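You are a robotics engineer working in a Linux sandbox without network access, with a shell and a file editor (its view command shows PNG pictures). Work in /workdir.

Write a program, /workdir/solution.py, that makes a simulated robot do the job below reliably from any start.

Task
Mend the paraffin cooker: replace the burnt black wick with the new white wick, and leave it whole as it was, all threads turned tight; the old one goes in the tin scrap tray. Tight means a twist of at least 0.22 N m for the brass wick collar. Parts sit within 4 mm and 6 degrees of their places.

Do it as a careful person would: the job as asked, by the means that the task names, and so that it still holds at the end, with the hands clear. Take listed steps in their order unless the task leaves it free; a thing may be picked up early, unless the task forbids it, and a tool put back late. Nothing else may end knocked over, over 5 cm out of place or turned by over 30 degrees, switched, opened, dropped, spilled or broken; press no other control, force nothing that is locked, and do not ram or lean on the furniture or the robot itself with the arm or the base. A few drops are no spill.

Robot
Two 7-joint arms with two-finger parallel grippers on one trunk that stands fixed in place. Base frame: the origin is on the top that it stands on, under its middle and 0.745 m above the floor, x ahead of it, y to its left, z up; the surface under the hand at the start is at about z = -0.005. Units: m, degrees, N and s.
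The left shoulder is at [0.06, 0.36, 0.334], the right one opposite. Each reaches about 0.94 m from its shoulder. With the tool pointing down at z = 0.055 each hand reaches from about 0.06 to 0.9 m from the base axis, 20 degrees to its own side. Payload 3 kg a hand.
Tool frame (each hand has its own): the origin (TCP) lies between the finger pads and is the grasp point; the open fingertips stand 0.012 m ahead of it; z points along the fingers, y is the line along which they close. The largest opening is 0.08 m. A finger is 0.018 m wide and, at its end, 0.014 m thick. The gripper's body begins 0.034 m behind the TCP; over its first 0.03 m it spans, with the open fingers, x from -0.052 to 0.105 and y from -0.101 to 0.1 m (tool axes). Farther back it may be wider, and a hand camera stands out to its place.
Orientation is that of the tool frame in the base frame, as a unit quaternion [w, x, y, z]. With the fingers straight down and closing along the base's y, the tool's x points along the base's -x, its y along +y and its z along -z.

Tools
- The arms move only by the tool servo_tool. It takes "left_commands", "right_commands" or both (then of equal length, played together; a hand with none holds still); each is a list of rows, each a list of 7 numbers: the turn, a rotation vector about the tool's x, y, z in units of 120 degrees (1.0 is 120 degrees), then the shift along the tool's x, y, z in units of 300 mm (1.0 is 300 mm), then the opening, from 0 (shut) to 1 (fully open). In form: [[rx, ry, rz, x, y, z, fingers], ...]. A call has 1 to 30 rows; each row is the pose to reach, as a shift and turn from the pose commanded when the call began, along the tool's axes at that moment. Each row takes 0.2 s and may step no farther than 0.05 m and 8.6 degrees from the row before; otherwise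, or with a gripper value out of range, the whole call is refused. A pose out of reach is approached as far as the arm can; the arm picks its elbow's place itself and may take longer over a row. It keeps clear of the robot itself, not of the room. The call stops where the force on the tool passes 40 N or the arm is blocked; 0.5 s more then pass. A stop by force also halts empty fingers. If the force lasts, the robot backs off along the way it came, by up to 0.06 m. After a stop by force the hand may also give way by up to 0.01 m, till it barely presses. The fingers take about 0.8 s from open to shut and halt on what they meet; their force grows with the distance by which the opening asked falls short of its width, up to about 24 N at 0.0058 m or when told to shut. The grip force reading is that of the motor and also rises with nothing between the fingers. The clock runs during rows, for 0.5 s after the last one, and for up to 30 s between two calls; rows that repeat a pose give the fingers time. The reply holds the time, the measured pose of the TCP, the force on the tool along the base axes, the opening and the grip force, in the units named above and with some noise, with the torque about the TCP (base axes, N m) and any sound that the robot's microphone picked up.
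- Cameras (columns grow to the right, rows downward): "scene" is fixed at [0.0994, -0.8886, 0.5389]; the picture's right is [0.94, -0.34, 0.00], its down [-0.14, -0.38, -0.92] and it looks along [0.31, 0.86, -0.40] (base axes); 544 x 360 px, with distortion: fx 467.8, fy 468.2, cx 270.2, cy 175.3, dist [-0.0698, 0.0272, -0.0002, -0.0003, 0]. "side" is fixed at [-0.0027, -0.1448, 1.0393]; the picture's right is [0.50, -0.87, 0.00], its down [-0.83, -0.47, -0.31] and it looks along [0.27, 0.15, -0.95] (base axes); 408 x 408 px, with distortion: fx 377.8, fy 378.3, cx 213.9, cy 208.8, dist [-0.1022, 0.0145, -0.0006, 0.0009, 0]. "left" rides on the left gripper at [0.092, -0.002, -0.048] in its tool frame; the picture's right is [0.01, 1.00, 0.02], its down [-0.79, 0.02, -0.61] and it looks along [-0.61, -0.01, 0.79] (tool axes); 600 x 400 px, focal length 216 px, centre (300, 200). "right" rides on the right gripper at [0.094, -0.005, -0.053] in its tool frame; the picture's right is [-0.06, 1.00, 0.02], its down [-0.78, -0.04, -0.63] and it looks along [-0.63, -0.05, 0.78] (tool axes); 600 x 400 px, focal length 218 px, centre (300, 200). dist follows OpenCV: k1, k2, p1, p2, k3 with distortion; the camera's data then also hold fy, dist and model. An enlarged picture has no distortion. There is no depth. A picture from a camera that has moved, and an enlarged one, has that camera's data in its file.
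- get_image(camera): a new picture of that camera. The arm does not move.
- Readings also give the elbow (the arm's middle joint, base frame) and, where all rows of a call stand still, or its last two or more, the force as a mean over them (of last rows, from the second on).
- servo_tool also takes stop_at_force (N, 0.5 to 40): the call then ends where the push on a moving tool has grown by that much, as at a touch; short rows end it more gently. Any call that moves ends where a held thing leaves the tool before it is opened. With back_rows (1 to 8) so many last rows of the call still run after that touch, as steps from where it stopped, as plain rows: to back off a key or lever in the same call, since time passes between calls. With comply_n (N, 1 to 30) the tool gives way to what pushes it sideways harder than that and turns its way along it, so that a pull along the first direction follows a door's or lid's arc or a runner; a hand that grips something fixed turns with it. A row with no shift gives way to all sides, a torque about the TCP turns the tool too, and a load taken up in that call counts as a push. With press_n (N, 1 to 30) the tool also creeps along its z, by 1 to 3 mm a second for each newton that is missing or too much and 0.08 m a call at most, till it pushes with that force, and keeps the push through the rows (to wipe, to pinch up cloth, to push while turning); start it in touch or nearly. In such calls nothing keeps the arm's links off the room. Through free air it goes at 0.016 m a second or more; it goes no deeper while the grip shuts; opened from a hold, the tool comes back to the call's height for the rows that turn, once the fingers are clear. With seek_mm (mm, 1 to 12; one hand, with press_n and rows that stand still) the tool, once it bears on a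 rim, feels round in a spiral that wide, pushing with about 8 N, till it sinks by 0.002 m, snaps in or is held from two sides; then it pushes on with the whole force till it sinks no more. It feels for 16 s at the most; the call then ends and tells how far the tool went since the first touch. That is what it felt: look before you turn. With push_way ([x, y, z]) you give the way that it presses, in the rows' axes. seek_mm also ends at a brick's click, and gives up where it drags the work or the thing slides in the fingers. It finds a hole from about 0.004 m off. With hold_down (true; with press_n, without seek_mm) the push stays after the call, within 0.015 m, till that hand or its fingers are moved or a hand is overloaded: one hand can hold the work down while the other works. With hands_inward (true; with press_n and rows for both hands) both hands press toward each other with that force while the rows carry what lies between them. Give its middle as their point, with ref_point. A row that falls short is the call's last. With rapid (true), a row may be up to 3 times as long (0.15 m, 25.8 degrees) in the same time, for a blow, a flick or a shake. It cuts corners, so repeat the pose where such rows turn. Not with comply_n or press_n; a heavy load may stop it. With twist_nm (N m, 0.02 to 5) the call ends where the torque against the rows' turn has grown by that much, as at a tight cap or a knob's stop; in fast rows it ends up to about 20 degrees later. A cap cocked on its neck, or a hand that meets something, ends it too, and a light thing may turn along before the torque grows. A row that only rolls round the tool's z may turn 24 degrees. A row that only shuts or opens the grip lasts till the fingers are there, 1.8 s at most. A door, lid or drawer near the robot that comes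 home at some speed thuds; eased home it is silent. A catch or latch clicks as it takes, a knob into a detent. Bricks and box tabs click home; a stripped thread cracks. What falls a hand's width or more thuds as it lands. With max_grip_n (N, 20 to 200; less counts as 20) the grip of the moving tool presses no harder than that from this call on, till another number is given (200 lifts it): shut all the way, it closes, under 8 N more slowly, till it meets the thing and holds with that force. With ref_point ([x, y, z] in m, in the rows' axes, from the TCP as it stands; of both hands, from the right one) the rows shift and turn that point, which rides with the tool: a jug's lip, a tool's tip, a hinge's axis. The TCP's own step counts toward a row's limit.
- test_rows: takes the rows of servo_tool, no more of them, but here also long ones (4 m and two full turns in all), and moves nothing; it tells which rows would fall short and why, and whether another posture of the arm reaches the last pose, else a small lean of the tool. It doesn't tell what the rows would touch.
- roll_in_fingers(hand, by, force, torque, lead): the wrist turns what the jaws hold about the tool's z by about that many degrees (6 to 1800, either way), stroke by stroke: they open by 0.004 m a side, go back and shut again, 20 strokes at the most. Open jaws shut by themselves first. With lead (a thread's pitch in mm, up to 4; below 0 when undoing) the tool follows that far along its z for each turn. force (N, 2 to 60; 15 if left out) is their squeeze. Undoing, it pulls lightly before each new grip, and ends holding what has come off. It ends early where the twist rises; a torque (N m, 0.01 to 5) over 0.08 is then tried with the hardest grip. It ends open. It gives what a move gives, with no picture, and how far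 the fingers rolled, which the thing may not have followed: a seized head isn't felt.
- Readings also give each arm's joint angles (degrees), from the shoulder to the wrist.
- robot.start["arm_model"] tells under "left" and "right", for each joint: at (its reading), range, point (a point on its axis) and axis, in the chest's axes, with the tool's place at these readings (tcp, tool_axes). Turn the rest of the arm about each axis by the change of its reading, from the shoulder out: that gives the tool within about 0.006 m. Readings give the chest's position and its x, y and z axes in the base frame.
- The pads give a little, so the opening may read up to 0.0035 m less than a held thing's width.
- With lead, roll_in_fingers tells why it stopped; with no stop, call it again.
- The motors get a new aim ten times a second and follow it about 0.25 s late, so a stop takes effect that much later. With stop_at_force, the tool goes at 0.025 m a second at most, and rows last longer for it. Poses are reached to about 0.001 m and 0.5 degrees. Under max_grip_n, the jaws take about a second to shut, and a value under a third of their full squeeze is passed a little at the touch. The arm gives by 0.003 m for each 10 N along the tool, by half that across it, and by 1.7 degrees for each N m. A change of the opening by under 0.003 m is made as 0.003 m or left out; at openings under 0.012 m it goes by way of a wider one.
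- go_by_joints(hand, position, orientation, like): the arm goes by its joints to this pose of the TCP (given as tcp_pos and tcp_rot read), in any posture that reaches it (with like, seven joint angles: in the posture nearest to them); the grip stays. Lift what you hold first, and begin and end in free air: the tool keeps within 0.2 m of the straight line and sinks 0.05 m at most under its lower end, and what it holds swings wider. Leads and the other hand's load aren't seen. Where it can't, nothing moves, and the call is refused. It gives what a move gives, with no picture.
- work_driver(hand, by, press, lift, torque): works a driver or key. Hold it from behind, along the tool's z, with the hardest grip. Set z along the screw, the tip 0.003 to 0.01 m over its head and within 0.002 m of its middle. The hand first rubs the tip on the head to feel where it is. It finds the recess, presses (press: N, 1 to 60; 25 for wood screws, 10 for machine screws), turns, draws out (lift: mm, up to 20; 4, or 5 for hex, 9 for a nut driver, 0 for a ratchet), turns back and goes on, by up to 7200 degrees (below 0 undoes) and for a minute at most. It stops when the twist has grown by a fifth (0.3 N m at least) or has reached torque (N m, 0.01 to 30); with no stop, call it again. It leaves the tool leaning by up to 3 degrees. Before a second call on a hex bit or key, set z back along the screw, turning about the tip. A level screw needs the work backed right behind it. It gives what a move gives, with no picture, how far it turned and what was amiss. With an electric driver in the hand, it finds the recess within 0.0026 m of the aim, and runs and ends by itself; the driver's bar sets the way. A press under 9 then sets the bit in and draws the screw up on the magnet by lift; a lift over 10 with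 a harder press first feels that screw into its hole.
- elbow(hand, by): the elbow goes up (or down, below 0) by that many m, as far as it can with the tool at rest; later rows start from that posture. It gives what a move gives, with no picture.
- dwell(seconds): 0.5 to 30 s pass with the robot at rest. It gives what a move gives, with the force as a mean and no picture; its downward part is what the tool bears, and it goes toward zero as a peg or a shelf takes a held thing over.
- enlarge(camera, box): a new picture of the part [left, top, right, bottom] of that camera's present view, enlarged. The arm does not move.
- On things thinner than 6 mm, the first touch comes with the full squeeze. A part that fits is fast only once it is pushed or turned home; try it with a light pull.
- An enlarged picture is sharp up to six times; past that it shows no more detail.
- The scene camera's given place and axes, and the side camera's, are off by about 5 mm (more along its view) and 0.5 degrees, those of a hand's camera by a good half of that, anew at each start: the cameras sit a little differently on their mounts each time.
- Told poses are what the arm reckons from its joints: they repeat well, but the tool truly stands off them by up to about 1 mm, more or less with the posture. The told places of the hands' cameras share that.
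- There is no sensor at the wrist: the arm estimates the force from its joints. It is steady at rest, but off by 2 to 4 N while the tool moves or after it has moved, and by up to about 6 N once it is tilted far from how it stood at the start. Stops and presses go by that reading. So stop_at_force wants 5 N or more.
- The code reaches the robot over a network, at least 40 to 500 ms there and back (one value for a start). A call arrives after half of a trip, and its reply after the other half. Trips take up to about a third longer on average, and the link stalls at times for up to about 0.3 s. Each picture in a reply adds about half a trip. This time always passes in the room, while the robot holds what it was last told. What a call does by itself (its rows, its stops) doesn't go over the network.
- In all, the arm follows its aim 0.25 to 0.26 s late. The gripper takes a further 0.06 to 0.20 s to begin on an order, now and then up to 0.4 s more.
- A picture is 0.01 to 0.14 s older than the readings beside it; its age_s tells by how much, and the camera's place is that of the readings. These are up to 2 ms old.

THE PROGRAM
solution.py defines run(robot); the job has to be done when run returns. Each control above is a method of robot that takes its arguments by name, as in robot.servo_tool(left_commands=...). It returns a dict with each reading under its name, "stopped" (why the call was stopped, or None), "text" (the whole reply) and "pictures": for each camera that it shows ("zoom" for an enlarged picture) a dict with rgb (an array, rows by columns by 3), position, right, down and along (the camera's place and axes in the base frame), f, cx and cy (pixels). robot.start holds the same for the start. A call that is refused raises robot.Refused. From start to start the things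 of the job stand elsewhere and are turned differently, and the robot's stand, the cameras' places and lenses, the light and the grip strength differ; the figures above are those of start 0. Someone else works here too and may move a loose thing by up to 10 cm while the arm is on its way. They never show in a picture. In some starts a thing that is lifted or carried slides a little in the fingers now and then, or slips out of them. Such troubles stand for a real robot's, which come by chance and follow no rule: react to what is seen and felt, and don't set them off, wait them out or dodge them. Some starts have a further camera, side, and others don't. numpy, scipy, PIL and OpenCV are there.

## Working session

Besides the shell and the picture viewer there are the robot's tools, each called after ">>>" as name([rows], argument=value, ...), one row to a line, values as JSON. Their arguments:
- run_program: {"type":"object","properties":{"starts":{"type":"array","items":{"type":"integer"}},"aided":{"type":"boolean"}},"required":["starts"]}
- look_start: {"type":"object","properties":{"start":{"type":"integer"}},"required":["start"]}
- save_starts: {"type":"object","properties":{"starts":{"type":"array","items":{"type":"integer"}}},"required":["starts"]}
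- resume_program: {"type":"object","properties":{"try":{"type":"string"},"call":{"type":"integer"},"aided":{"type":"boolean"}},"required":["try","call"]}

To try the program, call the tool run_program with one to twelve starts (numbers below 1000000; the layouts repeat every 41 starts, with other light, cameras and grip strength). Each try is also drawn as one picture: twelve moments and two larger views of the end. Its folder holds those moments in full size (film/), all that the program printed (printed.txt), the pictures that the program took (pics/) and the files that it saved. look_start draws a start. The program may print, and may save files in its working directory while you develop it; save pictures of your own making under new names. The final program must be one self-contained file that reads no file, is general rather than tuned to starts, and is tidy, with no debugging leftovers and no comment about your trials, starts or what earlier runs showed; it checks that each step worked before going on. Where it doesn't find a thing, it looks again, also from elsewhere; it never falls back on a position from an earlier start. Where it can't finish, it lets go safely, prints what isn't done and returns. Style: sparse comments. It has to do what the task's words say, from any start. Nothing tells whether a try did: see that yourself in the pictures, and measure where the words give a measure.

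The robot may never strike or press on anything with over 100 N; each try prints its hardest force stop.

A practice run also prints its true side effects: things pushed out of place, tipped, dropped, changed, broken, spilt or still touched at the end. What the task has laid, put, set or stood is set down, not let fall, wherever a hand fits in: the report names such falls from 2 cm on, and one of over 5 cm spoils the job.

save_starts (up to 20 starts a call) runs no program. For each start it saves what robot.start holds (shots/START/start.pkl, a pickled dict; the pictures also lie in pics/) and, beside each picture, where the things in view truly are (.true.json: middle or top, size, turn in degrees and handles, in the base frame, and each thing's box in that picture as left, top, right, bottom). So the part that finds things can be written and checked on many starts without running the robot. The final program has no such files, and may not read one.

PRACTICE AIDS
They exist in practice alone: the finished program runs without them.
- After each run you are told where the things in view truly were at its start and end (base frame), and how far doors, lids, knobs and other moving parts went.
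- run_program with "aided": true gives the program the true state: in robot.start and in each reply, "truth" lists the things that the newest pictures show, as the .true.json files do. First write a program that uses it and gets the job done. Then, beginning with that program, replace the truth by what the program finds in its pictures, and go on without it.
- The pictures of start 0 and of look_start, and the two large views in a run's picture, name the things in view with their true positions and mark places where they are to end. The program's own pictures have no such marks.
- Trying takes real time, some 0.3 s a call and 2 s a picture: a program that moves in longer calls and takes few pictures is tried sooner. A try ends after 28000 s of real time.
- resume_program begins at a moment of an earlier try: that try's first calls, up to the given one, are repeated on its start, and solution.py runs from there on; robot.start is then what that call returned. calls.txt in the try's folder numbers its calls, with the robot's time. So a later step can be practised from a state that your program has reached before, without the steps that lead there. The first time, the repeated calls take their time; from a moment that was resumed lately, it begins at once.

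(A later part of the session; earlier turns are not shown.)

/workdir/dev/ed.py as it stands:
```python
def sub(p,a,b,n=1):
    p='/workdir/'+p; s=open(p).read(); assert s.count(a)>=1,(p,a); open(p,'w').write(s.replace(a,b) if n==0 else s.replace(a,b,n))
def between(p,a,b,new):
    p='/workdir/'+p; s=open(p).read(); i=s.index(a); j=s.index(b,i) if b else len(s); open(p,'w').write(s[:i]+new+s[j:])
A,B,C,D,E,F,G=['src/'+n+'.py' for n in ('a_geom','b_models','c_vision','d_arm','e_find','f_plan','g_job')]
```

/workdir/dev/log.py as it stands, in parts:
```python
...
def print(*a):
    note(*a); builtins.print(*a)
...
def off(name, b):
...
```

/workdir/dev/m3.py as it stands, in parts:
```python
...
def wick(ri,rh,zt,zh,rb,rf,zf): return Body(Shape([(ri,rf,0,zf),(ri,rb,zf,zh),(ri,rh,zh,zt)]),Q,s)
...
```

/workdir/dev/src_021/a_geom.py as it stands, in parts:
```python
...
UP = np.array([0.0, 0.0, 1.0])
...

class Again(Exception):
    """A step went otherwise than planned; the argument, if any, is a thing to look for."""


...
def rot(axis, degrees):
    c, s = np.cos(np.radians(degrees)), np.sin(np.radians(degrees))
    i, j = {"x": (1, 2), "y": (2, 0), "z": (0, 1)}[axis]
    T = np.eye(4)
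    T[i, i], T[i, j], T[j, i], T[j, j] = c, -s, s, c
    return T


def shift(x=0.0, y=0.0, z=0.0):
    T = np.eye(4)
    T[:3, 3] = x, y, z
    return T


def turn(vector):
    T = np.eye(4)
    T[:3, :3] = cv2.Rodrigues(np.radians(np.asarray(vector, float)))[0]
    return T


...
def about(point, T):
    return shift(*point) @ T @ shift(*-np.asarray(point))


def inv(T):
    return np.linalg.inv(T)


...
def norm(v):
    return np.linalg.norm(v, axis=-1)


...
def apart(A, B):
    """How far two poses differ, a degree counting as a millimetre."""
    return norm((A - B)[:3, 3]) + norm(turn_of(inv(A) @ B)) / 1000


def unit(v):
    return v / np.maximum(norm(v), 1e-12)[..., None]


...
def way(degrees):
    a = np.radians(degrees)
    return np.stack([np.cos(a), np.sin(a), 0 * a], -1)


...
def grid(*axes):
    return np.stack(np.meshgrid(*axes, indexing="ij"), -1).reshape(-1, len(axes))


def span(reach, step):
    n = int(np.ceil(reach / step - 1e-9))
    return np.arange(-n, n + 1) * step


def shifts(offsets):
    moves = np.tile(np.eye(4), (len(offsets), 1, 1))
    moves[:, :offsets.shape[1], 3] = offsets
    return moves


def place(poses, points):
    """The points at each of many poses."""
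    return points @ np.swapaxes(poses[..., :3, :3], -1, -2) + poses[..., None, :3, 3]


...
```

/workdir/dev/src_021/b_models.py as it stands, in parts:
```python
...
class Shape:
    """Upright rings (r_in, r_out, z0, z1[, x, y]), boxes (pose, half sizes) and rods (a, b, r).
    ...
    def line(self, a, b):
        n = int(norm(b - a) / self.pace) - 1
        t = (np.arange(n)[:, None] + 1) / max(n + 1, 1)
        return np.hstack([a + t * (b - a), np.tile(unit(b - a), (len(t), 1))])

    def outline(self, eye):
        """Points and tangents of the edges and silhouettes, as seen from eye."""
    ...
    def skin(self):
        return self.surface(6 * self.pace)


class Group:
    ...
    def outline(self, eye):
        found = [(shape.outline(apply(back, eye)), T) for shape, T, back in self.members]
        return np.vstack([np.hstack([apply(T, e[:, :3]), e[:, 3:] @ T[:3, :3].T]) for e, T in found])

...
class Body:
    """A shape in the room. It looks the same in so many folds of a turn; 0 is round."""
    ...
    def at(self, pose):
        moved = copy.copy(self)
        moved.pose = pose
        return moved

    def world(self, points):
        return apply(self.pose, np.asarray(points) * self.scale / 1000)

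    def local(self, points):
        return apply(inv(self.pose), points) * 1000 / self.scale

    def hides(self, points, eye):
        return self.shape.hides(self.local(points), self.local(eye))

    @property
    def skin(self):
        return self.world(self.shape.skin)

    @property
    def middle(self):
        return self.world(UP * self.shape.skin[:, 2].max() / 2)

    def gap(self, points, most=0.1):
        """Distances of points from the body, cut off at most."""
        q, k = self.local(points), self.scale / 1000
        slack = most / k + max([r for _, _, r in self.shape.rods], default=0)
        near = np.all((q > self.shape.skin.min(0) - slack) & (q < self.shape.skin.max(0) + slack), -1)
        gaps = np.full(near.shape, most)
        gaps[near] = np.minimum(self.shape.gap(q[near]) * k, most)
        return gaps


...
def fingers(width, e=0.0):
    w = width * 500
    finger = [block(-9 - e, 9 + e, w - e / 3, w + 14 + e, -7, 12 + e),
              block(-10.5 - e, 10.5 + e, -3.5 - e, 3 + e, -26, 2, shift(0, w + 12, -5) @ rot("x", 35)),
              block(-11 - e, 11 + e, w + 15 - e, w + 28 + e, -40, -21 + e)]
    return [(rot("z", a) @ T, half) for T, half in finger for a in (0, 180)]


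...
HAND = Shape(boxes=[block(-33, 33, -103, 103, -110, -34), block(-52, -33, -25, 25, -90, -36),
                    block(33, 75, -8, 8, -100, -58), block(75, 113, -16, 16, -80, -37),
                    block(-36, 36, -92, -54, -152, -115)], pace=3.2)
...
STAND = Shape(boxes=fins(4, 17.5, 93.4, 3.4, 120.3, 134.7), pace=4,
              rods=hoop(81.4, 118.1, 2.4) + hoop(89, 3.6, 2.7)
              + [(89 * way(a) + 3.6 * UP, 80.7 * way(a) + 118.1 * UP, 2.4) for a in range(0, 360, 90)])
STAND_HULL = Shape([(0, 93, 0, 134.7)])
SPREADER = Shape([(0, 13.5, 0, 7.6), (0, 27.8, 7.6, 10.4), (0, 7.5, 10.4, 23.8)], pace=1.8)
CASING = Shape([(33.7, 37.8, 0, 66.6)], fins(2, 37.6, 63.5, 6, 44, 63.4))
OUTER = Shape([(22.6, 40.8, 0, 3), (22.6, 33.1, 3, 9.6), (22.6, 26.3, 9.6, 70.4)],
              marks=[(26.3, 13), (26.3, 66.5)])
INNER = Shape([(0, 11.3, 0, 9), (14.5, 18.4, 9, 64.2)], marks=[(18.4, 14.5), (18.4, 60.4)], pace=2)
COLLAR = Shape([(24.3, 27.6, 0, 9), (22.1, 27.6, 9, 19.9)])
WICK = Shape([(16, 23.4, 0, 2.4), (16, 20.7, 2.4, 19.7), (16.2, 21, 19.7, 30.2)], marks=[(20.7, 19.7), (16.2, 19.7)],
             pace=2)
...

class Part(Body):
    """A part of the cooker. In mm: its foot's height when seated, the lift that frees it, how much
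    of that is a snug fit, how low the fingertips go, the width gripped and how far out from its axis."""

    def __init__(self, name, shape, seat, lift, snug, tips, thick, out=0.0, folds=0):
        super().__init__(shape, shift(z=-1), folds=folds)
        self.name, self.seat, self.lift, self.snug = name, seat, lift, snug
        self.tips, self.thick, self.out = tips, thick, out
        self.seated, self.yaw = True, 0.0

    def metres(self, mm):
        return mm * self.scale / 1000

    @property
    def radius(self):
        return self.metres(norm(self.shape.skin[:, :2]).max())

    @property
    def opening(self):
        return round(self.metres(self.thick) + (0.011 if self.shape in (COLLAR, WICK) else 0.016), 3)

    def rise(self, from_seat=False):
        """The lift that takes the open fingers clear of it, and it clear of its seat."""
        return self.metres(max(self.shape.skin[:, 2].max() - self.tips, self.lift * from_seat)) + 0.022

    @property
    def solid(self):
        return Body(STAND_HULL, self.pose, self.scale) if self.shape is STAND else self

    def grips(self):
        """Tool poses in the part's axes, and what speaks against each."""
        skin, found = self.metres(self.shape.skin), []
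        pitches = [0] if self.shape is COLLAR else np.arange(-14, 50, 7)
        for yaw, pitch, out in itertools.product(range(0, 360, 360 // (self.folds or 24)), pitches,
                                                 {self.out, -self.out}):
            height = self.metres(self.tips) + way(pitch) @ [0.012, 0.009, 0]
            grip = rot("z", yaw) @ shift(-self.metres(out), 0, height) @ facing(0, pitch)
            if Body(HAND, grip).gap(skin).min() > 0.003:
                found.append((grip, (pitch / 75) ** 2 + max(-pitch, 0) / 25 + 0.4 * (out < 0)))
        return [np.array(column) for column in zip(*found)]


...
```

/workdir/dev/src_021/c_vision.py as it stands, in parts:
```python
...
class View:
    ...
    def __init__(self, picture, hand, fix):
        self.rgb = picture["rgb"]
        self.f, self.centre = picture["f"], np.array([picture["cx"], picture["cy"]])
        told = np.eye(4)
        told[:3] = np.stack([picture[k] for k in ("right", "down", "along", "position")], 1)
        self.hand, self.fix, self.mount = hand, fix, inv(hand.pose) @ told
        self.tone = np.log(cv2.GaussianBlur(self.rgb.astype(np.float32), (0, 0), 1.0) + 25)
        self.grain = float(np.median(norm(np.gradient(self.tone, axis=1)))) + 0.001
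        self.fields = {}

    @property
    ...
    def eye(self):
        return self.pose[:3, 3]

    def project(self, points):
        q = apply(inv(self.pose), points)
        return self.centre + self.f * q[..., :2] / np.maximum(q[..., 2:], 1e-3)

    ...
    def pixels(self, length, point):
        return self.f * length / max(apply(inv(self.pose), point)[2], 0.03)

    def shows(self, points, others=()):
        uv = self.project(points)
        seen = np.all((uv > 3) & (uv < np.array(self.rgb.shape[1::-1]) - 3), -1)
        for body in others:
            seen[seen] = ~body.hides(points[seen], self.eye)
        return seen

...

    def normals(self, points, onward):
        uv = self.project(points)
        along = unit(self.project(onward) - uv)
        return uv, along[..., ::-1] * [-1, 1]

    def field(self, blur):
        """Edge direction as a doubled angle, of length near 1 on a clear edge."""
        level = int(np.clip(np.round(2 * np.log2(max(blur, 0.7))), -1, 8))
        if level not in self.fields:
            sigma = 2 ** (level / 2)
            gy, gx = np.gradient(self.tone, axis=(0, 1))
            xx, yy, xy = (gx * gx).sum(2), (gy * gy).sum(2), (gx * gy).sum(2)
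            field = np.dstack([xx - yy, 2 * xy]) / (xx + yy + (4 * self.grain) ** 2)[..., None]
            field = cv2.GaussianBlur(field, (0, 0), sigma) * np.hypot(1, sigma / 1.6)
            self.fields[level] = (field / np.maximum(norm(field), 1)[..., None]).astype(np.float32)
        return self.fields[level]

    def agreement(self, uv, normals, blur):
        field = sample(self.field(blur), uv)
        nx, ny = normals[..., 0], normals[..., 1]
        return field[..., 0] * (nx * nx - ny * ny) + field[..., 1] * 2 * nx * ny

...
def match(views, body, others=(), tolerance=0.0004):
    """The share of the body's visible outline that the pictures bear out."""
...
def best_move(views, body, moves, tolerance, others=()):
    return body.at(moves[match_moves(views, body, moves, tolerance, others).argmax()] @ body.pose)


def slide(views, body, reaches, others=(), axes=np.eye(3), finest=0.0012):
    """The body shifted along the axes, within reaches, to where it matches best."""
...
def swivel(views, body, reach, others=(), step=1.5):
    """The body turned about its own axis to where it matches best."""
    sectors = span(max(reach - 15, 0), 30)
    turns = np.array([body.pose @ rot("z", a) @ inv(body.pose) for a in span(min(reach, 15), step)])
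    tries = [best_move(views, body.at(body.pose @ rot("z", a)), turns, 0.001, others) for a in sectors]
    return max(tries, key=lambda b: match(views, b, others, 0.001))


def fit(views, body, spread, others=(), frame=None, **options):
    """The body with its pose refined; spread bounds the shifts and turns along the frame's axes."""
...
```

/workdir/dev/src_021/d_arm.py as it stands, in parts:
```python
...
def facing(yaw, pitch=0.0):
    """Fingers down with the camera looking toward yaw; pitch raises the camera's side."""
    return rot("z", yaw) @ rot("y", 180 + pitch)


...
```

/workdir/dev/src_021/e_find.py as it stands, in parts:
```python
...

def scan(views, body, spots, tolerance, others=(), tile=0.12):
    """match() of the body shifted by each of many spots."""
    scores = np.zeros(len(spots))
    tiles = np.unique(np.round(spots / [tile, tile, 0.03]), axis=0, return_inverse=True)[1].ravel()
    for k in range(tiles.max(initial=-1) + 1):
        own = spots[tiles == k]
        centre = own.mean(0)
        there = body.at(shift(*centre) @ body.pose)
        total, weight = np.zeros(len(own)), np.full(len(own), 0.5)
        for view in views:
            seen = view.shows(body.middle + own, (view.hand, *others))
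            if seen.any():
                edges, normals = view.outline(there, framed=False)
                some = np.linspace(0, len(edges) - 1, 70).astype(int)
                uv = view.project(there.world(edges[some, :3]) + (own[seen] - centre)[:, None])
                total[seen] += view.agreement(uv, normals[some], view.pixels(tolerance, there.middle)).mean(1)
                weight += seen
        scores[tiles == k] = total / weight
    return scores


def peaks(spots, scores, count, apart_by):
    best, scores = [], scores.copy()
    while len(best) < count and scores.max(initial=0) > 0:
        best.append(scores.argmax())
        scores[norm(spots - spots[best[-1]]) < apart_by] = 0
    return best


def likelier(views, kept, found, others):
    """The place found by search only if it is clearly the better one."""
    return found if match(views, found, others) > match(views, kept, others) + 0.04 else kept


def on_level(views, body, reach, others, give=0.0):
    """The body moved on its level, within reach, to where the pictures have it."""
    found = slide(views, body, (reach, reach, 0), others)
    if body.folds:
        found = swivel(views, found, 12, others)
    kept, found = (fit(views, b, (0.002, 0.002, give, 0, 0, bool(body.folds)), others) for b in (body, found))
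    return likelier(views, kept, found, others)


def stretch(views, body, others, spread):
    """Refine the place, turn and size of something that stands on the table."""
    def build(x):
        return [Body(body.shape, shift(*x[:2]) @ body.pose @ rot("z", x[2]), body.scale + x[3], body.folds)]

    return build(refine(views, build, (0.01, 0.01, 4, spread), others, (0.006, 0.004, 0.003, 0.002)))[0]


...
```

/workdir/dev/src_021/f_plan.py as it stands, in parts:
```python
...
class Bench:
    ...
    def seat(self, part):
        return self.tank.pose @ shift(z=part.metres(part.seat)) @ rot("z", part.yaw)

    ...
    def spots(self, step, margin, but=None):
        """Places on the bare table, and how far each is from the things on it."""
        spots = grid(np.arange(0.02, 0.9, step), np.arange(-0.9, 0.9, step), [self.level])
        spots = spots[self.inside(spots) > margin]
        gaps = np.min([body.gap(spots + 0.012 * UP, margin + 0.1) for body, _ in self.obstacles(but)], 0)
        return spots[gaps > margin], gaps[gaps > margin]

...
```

```bash
cd /workdir; a=$(grep -n 'see v67' runs/021_start1/log.txt | cut -d: -f1); b=$(grep -n 'see v72' runs/021_start1/log.txt | cut -d: -f1); sed -n "${a},${b}p" runs/021_start1/log.txt | grep -E 'stroke|see' | sed 's/moved.*tankyaw/ yaw/' | cut -c1-100; for s in 0 2 4 5 8 9; do echo "# $s"; sed -n "/== collar tank/,/placed collar/p" runs/021_start$s/log.txt | grep -E '^stroke|see v' | sed 's/.*tankyaw \(-*[0-9]*\) rel \(-*[0-9]*\).*/y\1 r\2;/; s/^stroke \([-0-9]*\)[.0-9]* \([-0-9]*\).*/S\1\/\2/' | tail -n +11 | tr '\n' ' '; echo; done
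```

```text
  see v67 tank m 0.68  yaw -142 rel -115 cz [0.054, 0.076]
stroke -39.68 -8.53 None
  see v68 tank m 0.66  yaw -117 rel -111 cz [0.054, 0.076]
stroke -15.31 -8.72 None
  see v69 tank m 0.71  yaw -113 rel -100 cz [0.054, 0.076]
stroke -11.79 -8.88 None
  see v70 tank m 0.75  yaw -113 rel -88 cz [0.054, 0.076]
stroke -11.85 -8.65 None
  see v71 tank m 0.75  yaw -113 rel -76 cz [0.055, 0.076]
stroke 12.0 12.32 None
  see v72 tank m 0.73  yaw -113 rel -88 cz [0.054, 0.076]
# 0
y-78 r83; S56/3 y-78 r27; S56/3 y-78 r-29; S56/3 y-78 r-85; S56/3 y-78 r-140; S56/3 y-78 r163; S56/3 y-78 r107; S56/3 y-90 r68; S-18/-6 y-73 r69; S12/8 y-78 r68; S12/8 y-83 r67; y-83 r67; 
# 2
y-109 r51; S56/3 y-109 r-5; S56/3 y-109 r-60; S56/3 y-109 r-104; S56/3 y-124 r-109; S-21/-5 y-112 r-110; S-10/-5 y-112 r-109; S-10/-5 y-112 r-109; S-11/-5 y-104 r-109; S12/7 y-104 r-109; S12/7 y-107 r-110; S12/7 y-111 r-109; S12/8 y-111 r-109; S12/8 y-114 r-109; S12/7 y-114 r-110; S12/7 y-114 r-110; S12/8 y-118 r-110; y-118 r-110; 
# 4
y-120 r138; S87/6 y-120 r51; S56/6 y-120 r-5; S56/6 y-120 r-61; S56/6 y-156 r-68; S-41/-10 y-122 r-67; S-8/-10 y-114 r-68; S12/15 y-118 r-68; S12/15 y-118 r-68; S12/15 y-122 r-68; S12/15 y-126 r-69; y-126 r-69; 
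# 5
y-66 r76; S56/5 y-66 r20; S56/5 y-66 r-36; S56/5 y-66 r-92; S56/5 y-66 r-149; S56/5 y-66 r156; S56/5 y-71 r109; S-10/-9 y-60 r109; S12/13 y-64 r109; S12/13 y-68 r108; S12/13 y-75 r108; y-75 r108; 
# 8
y-118 r52; S56/3 y-118 r-4; S56/3 y-118 r-60; S56/3 y-133 r-82; S-20/-6 y-114 r-81; S12/9 y-116 r-82; S12/9 y-116 r-83; S12/9 y-116 r-83; S12/8 y-118 r-83; S12/9 y-118 r-83; S12/9 y-119 r-91; S12/9 y-120 r-91; S12/9 y-120 r-92; S12/8 y-129 r-92; y-129 r-92; 
# 9
y-106 r134; S86/4 y-106 r48; S56/4 y-106 r-8; S56/4 y-106 r-65; S56/4 y-106 r-120; S56/4 y-106 r-177; S56/4 y-106 r127; S56/4 y-106 r71; S56/4 y-106 r16; S56/4 y-112 r-3; S-11/-6 y-102 r-4; S12/9 y-103 r-4; S12/9 y-103 r-4; S12/9 y-103 r-4; S12/9 y-104 r-3; S12/9 y-104 r-8; S12/9 y-107 r-12; S12/9 y-108 r-11; S12/9 y-109 r-12; S12/9 y-113 r-13; y-113 r-13; 
```

```bash
cd /workdir/dev; cat > w1.py <<'E'
from ed import *
sub(A,'''class Again(Exception):
    """A step went otherwise than planned; the argument, if any, is a thing to look for."""''','''class Again(Exception):
    """A step went otherwise than planned; the arguments are things to look for."""''')
sub(A,'''def place(poses, points):''','''def turns(axis, angles):
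    return np.array([rot(axis, angle) for angle in angles])


def place(poses, points):''')
sub(B,'''    def gap(self, points, most=0.1):''','''    @property
    def radius(self):
        return norm(self.shape.skin[:, :2]).max() * self.scale / 1000

    def laid(self, ways):
        """Poses at these turns with its middle over the origin and its lowest point at 0."""
        own = self.at(np.eye(4))
        offsets = place(ways, own.middle[None])[:, 0]
        offsets[:, 2] = place(ways, own.skin)[..., 2].min(1)
        return shifts(-offsets) @ ways

    def gap(self, points, most=0.1):''')
between(B,'class Part(Body):',None,'''class Part(Body):
    """A part of the cooker. In mm: its foot's height when seated, the lift that frees it and how much
    of that is a snug fit; hold is the width gripped, how far out and how low the fingertips go; spare
    is the width, the offset and the heights at which it is gripped when it lies awkwardly."""

    def __init__(self, name, shape, seat, lift, snug, hold, spare, folds=0):
        super().__init__(shape, shift(z=-1), folds=folds)
        self.name, self.seat, self.lift, self.snug, self.hold, self.spare = name, seat, lift, snug, hold, spare
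        self.seated, self.away, self.awkward, self.yaw, self.tips = True, False, False, 0.0, hold[2]
        tilts = np.arange(-1, 182)
        heights = -place(turns("y", tilts), shape.skin - shape.skin.mean(0))[..., 2].min(1)
        slope = np.diff(heights)
        self.rests = tilts[1:-1][(slope[:-1] < 0) & (slope[1:] > 0)]
        self.steady = 0.75 * np.argmax(slope[1:] < 0)

    def metres(self, mm):
        return mm * self.scale / 1000

    @property
    def thick(self):
        return self.metres((self.spare if self.awkward else self.hold)[0])

    @property
    def opening(self):
        return round(self.thick + (0.011 if self.shape in (COLLAR, WICK) and not self.awkward else 0.016), 3)

    def rise(self, from_seat=False):
        """The lift that takes the open fingers clear of it, and it clear of its seat."""
        depth = 45 if self.awkward else self.shape.skin[:, 2].max() - self.tips
        return self.metres(max(depth, self.lift * from_seat)) + 0.022

    @property
    def solid(self):
        return Body(STAND_HULL, self.pose, self.scale) if self.shape is STAND else self

    def grips(self):
        """Tool poses in the part's axes, and what speaks against each."""
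        if self.awkward:
            _, out, heights = self.spare
            found = [(rot("z", yaw) @ shift(0, *self.metres(np.array([y, z]))) @ facing(0, pitch) @ shift(z=-back),
                      30 * back) for yaw, y, z, pitch, back in itertools.product(
                range(0, 360, 15), {out, -out}, heights, range(-180, 180, 5), (0, 0.005))]
        else:
            out, pitches = self.hold[1], [0] if self.shape is COLLAR else np.arange(-14, 50, 7)
            found = [(rot("z", yaw) @ shift(-self.metres(x), 0, self.metres(self.tips) + way(pitch) @ [0.012, 0.009, 0])
                      @ facing(0, pitch), (pitch / 75) ** 2 + max(-pitch, 0) / 25 + 0.4 * (x != out))
                     for yaw, pitch, x in itertools.product(range(0, 360, 360 // (self.folds or 24)), pitches, {out, -out})]
        points = self.metres(np.vstack([self.shape.skin, self.shape.edges[::2, :3]]))
        pads, kept = Body(Shape(boxes=fingers(self.opening), pace=50)), []
        for grip, cost in found:
            _, askew, upward = (self.pose @ grip)[2, :3]
            if (upward < -0.2 and abs(askew) < (0.8 if self.folds else 0.14)
                    and Body(HAND, grip).gap(points).min() > 0.003 and pads.at(grip).gap(points).min() > 0):
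                kept.append((grip, cost + abs(askew)))
        return np.reshape([grip for grip, _ in kept], (-1, 4, 4)), np.array([cost for _, cost in kept])

    def way_out(self, tool):
        """The direction in which open fingers leave it."""
        across, along = tool[:3, 1], tool[:3, 2]
        return -along if self.shape is CASING and self.awkward else unit(UP - across[2] * across)


def cooker_parts():
    """From the top down, and then the new wick."""
    return [Part("pot stand", STAND, 48.2, 113, 9, (3.4, 30, 117), (4.8, 81.4, [118]), folds=4),
            Part("flame spreader", SPREADER, 137.1, 8, 8, (15, 0, 12), (55.6, 0, [9])),
            Part("casing", CASING, 74.8, 70, 7, (6, -53, 43), (4.6, 35.7, [7, 60]), folds=2),
            Part("outer sleeve", OUTER, 71.9, 73, 16, (52.6, 0, 44), (52.6, 0, [25, 42, 60])),
            Part("inner sleeve", INNER, 80.6, 9, 9, (36.8, 0, 36), (36.8, 0, [20, 37, 54])),
            Part("collar", COLLAR, 51.8, 38, 36, (55.2, 0, 2.5), (55.2, 0, [10])),
            Part("burnt wick", WICK, 57.1, 33, 33, (41.4, 0, 12), (41.4, 0, [16])),
            Part("new wick", WICK, 57.1, 33, 33, (41.4, 0, 10), (41.4, 0, [16]))]


''')
sub(C,'''    turns = np.array([body.pose @ rot("z", a) @ inv(body.pose) for a in span(min(reach, 15), step)])
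    tries = [best_move(views, body.at(body.pose @ rot("z", a)), turns, 0.001, others) for a in sectors]''','''    moves = body.pose @ turns("z", span(min(reach, 15), step)) @ inv(body.pose)
    tries = [best_move(views, body.at(body.pose @ rot("z", a)), moves, 0.001, others) for a in sectors]''')
sub(C,'''        self.fields = {}
''','''        self.fields, self.mask = {}, np.ones(self.rgb.shape[:2], np.float32)
''')
sub(C,'''    def normals(self, points, onward):''','''    def without(self, bodies):
        """The same picture with the edges of known things wiped out."""
        view = copy.copy(self)
        view.fields, view.mask = {}, self.mask.copy()
        for body in bodies:
            edges = self.outline(body, bodies)[0]
            ends = [self.project(body.world(edges[:, :3] + s * edges[:, 3:])).astype(int).tolist() for s in (-3, 3)]
            for a, b in zip(*ends):
                cv2.line(view.mask, a, b, 0, 3)
        return view

    def normals(self, points, onward):''')
sub(C,'''            field = np.dstack([xx - yy, 2 * xy]) / (xx + yy + (4 * self.grain) ** 2)[..., None]''','''            field = np.dstack([xx - yy, 2 * xy]) * (self.mask / (xx + yy + (4 * self.grain) ** 2))[..., None]''')
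between(E,'def scan(views','def peaks','''def scan(views, body, ways, spots, tolerance, others):
    """The body set down on each spot at whichever of the turns matches best, and how well that does."""
    laid, own = body.laid(ways), body.at(np.eye(4))
    scores, shown = np.zeros((len(ways), len(spots))), np.full(len(spots), 0.5)
    tiles = np.unique(np.round(spots / 0.14), axis=0, return_inverse=True)[1].ravel()
    for view in views:
        seen = view.shows(spots + own.middle, (view.hand, *others)) | view.shows(spots + 2 * own.middle, (view.hand, *others))
        shown += seen
        for tile in np.unique(tiles[seen]):
            some = np.flatnonzero(seen & (tiles == tile))
            centre = spots[some].mean(0)
            for row, pose in zip(scores, laid):
                there = body.at(shift(*centre) @ pose)
                edges, normals = view.outline(there, framed=False)
                few = np.linspace(0, len(edges) - 1, 64).astype(int)
                uv = view.project(there.world(edges[few, :3]) + (spots[some] - centre)[:, None])
                row[some] += view.agreement(uv, normals[few], view.pixels(tolerance, centre)).mean(1)
    return shifts(spots) @ laid[scores.argmax(0)], scores.max(0) / shown


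def tipped(tilts):
    """Turns that tip an upright thing by these angles, to all sides."""
    return np.array([rot("z", yaw) @ rot("y", a) for a in tilts
                     for yaw in np.linspace(0, 360, 1 + int(30 * way(a)[1]), endpoint=False)])


''')
between(E,'def likelier','def on_level','''def likelier(views, kept, found, others):
    """The place found by search only if it is clearly the better one, and the more so the farther off."""
    doubt = 0.03 + min(8 * apart(kept.pose, found.pose), 0.17)
    return found if match(views, found, others) > match(views, kept, others) + doubt else kept


''')
sub(E,'def stretch(','''def anyhow(views, body, others):
    """The body moved and turned freely, also end for end, to where the pictures have it nearby."""
    tries, step = [], 0.06 * body.radius
    leans = np.array([turn([a, b, 0]) for a, b in grid(span(10, 5), span(10, 5))])
    nudges = (shifts(grid(*[span(2 * step, step)] * 3))[:, None] @ leans).reshape(-1, 4, 4)
    centre = body.at(np.eye(4)).middle
    for flip in (0, 180):
        found = slide(views, body.at(body.pose @ about(centre, rot("x", flip))), [6 * step] * 3, others, finest=3 * step)
        for tolerance in (step, 0.6 * step):
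            found = best_move(views, found, found.pose @ about(centre, nudges) @ inv(found.pose), tolerance, others)
            if body.folds:
                found = swivel(views, found, 180 / body.folds, others)
            found = fit(views, found, (0.003, 0.003, 0.003, 4, 4, bool(body.folds)), others, found.pose @ shift(*centre))
        tries.append(found)
    return max(tries, key=lambda found: match(views, found, others))


def stretch(''')
E
python3 w1.py; cat > q4.py <<'E'
from dv import *
for p in cooker_parts():
    p.pose=np.eye(4); t=time.time(); n=len(p.grips()[0]); p.awkward=True; p.pose=rot('y',90); print(p.name,p.rests,p.steady,n,len(p.grips()[0]),round(time.time()-t,1))
E
python3 q4.py
```

```text
pot stand [  0  89 180] 38.25 52 77 0.6
flame spreader [  0 147 180] 62.25 192 124 0.2
casing [  0  59 180] 33.75 32 692 1.2
outer sleeve [  0 102 180] 48.75 240 86 0.5
inner sleeve [  0  90 180] 16.5 240 242 0.5
collar [  0  90 180] 53.25 24 124 0.1
burnt wick [  0  95 180] 46.5 240 124 0.2
new wick [  0  95 180] 46.5 240 124 0.2
```

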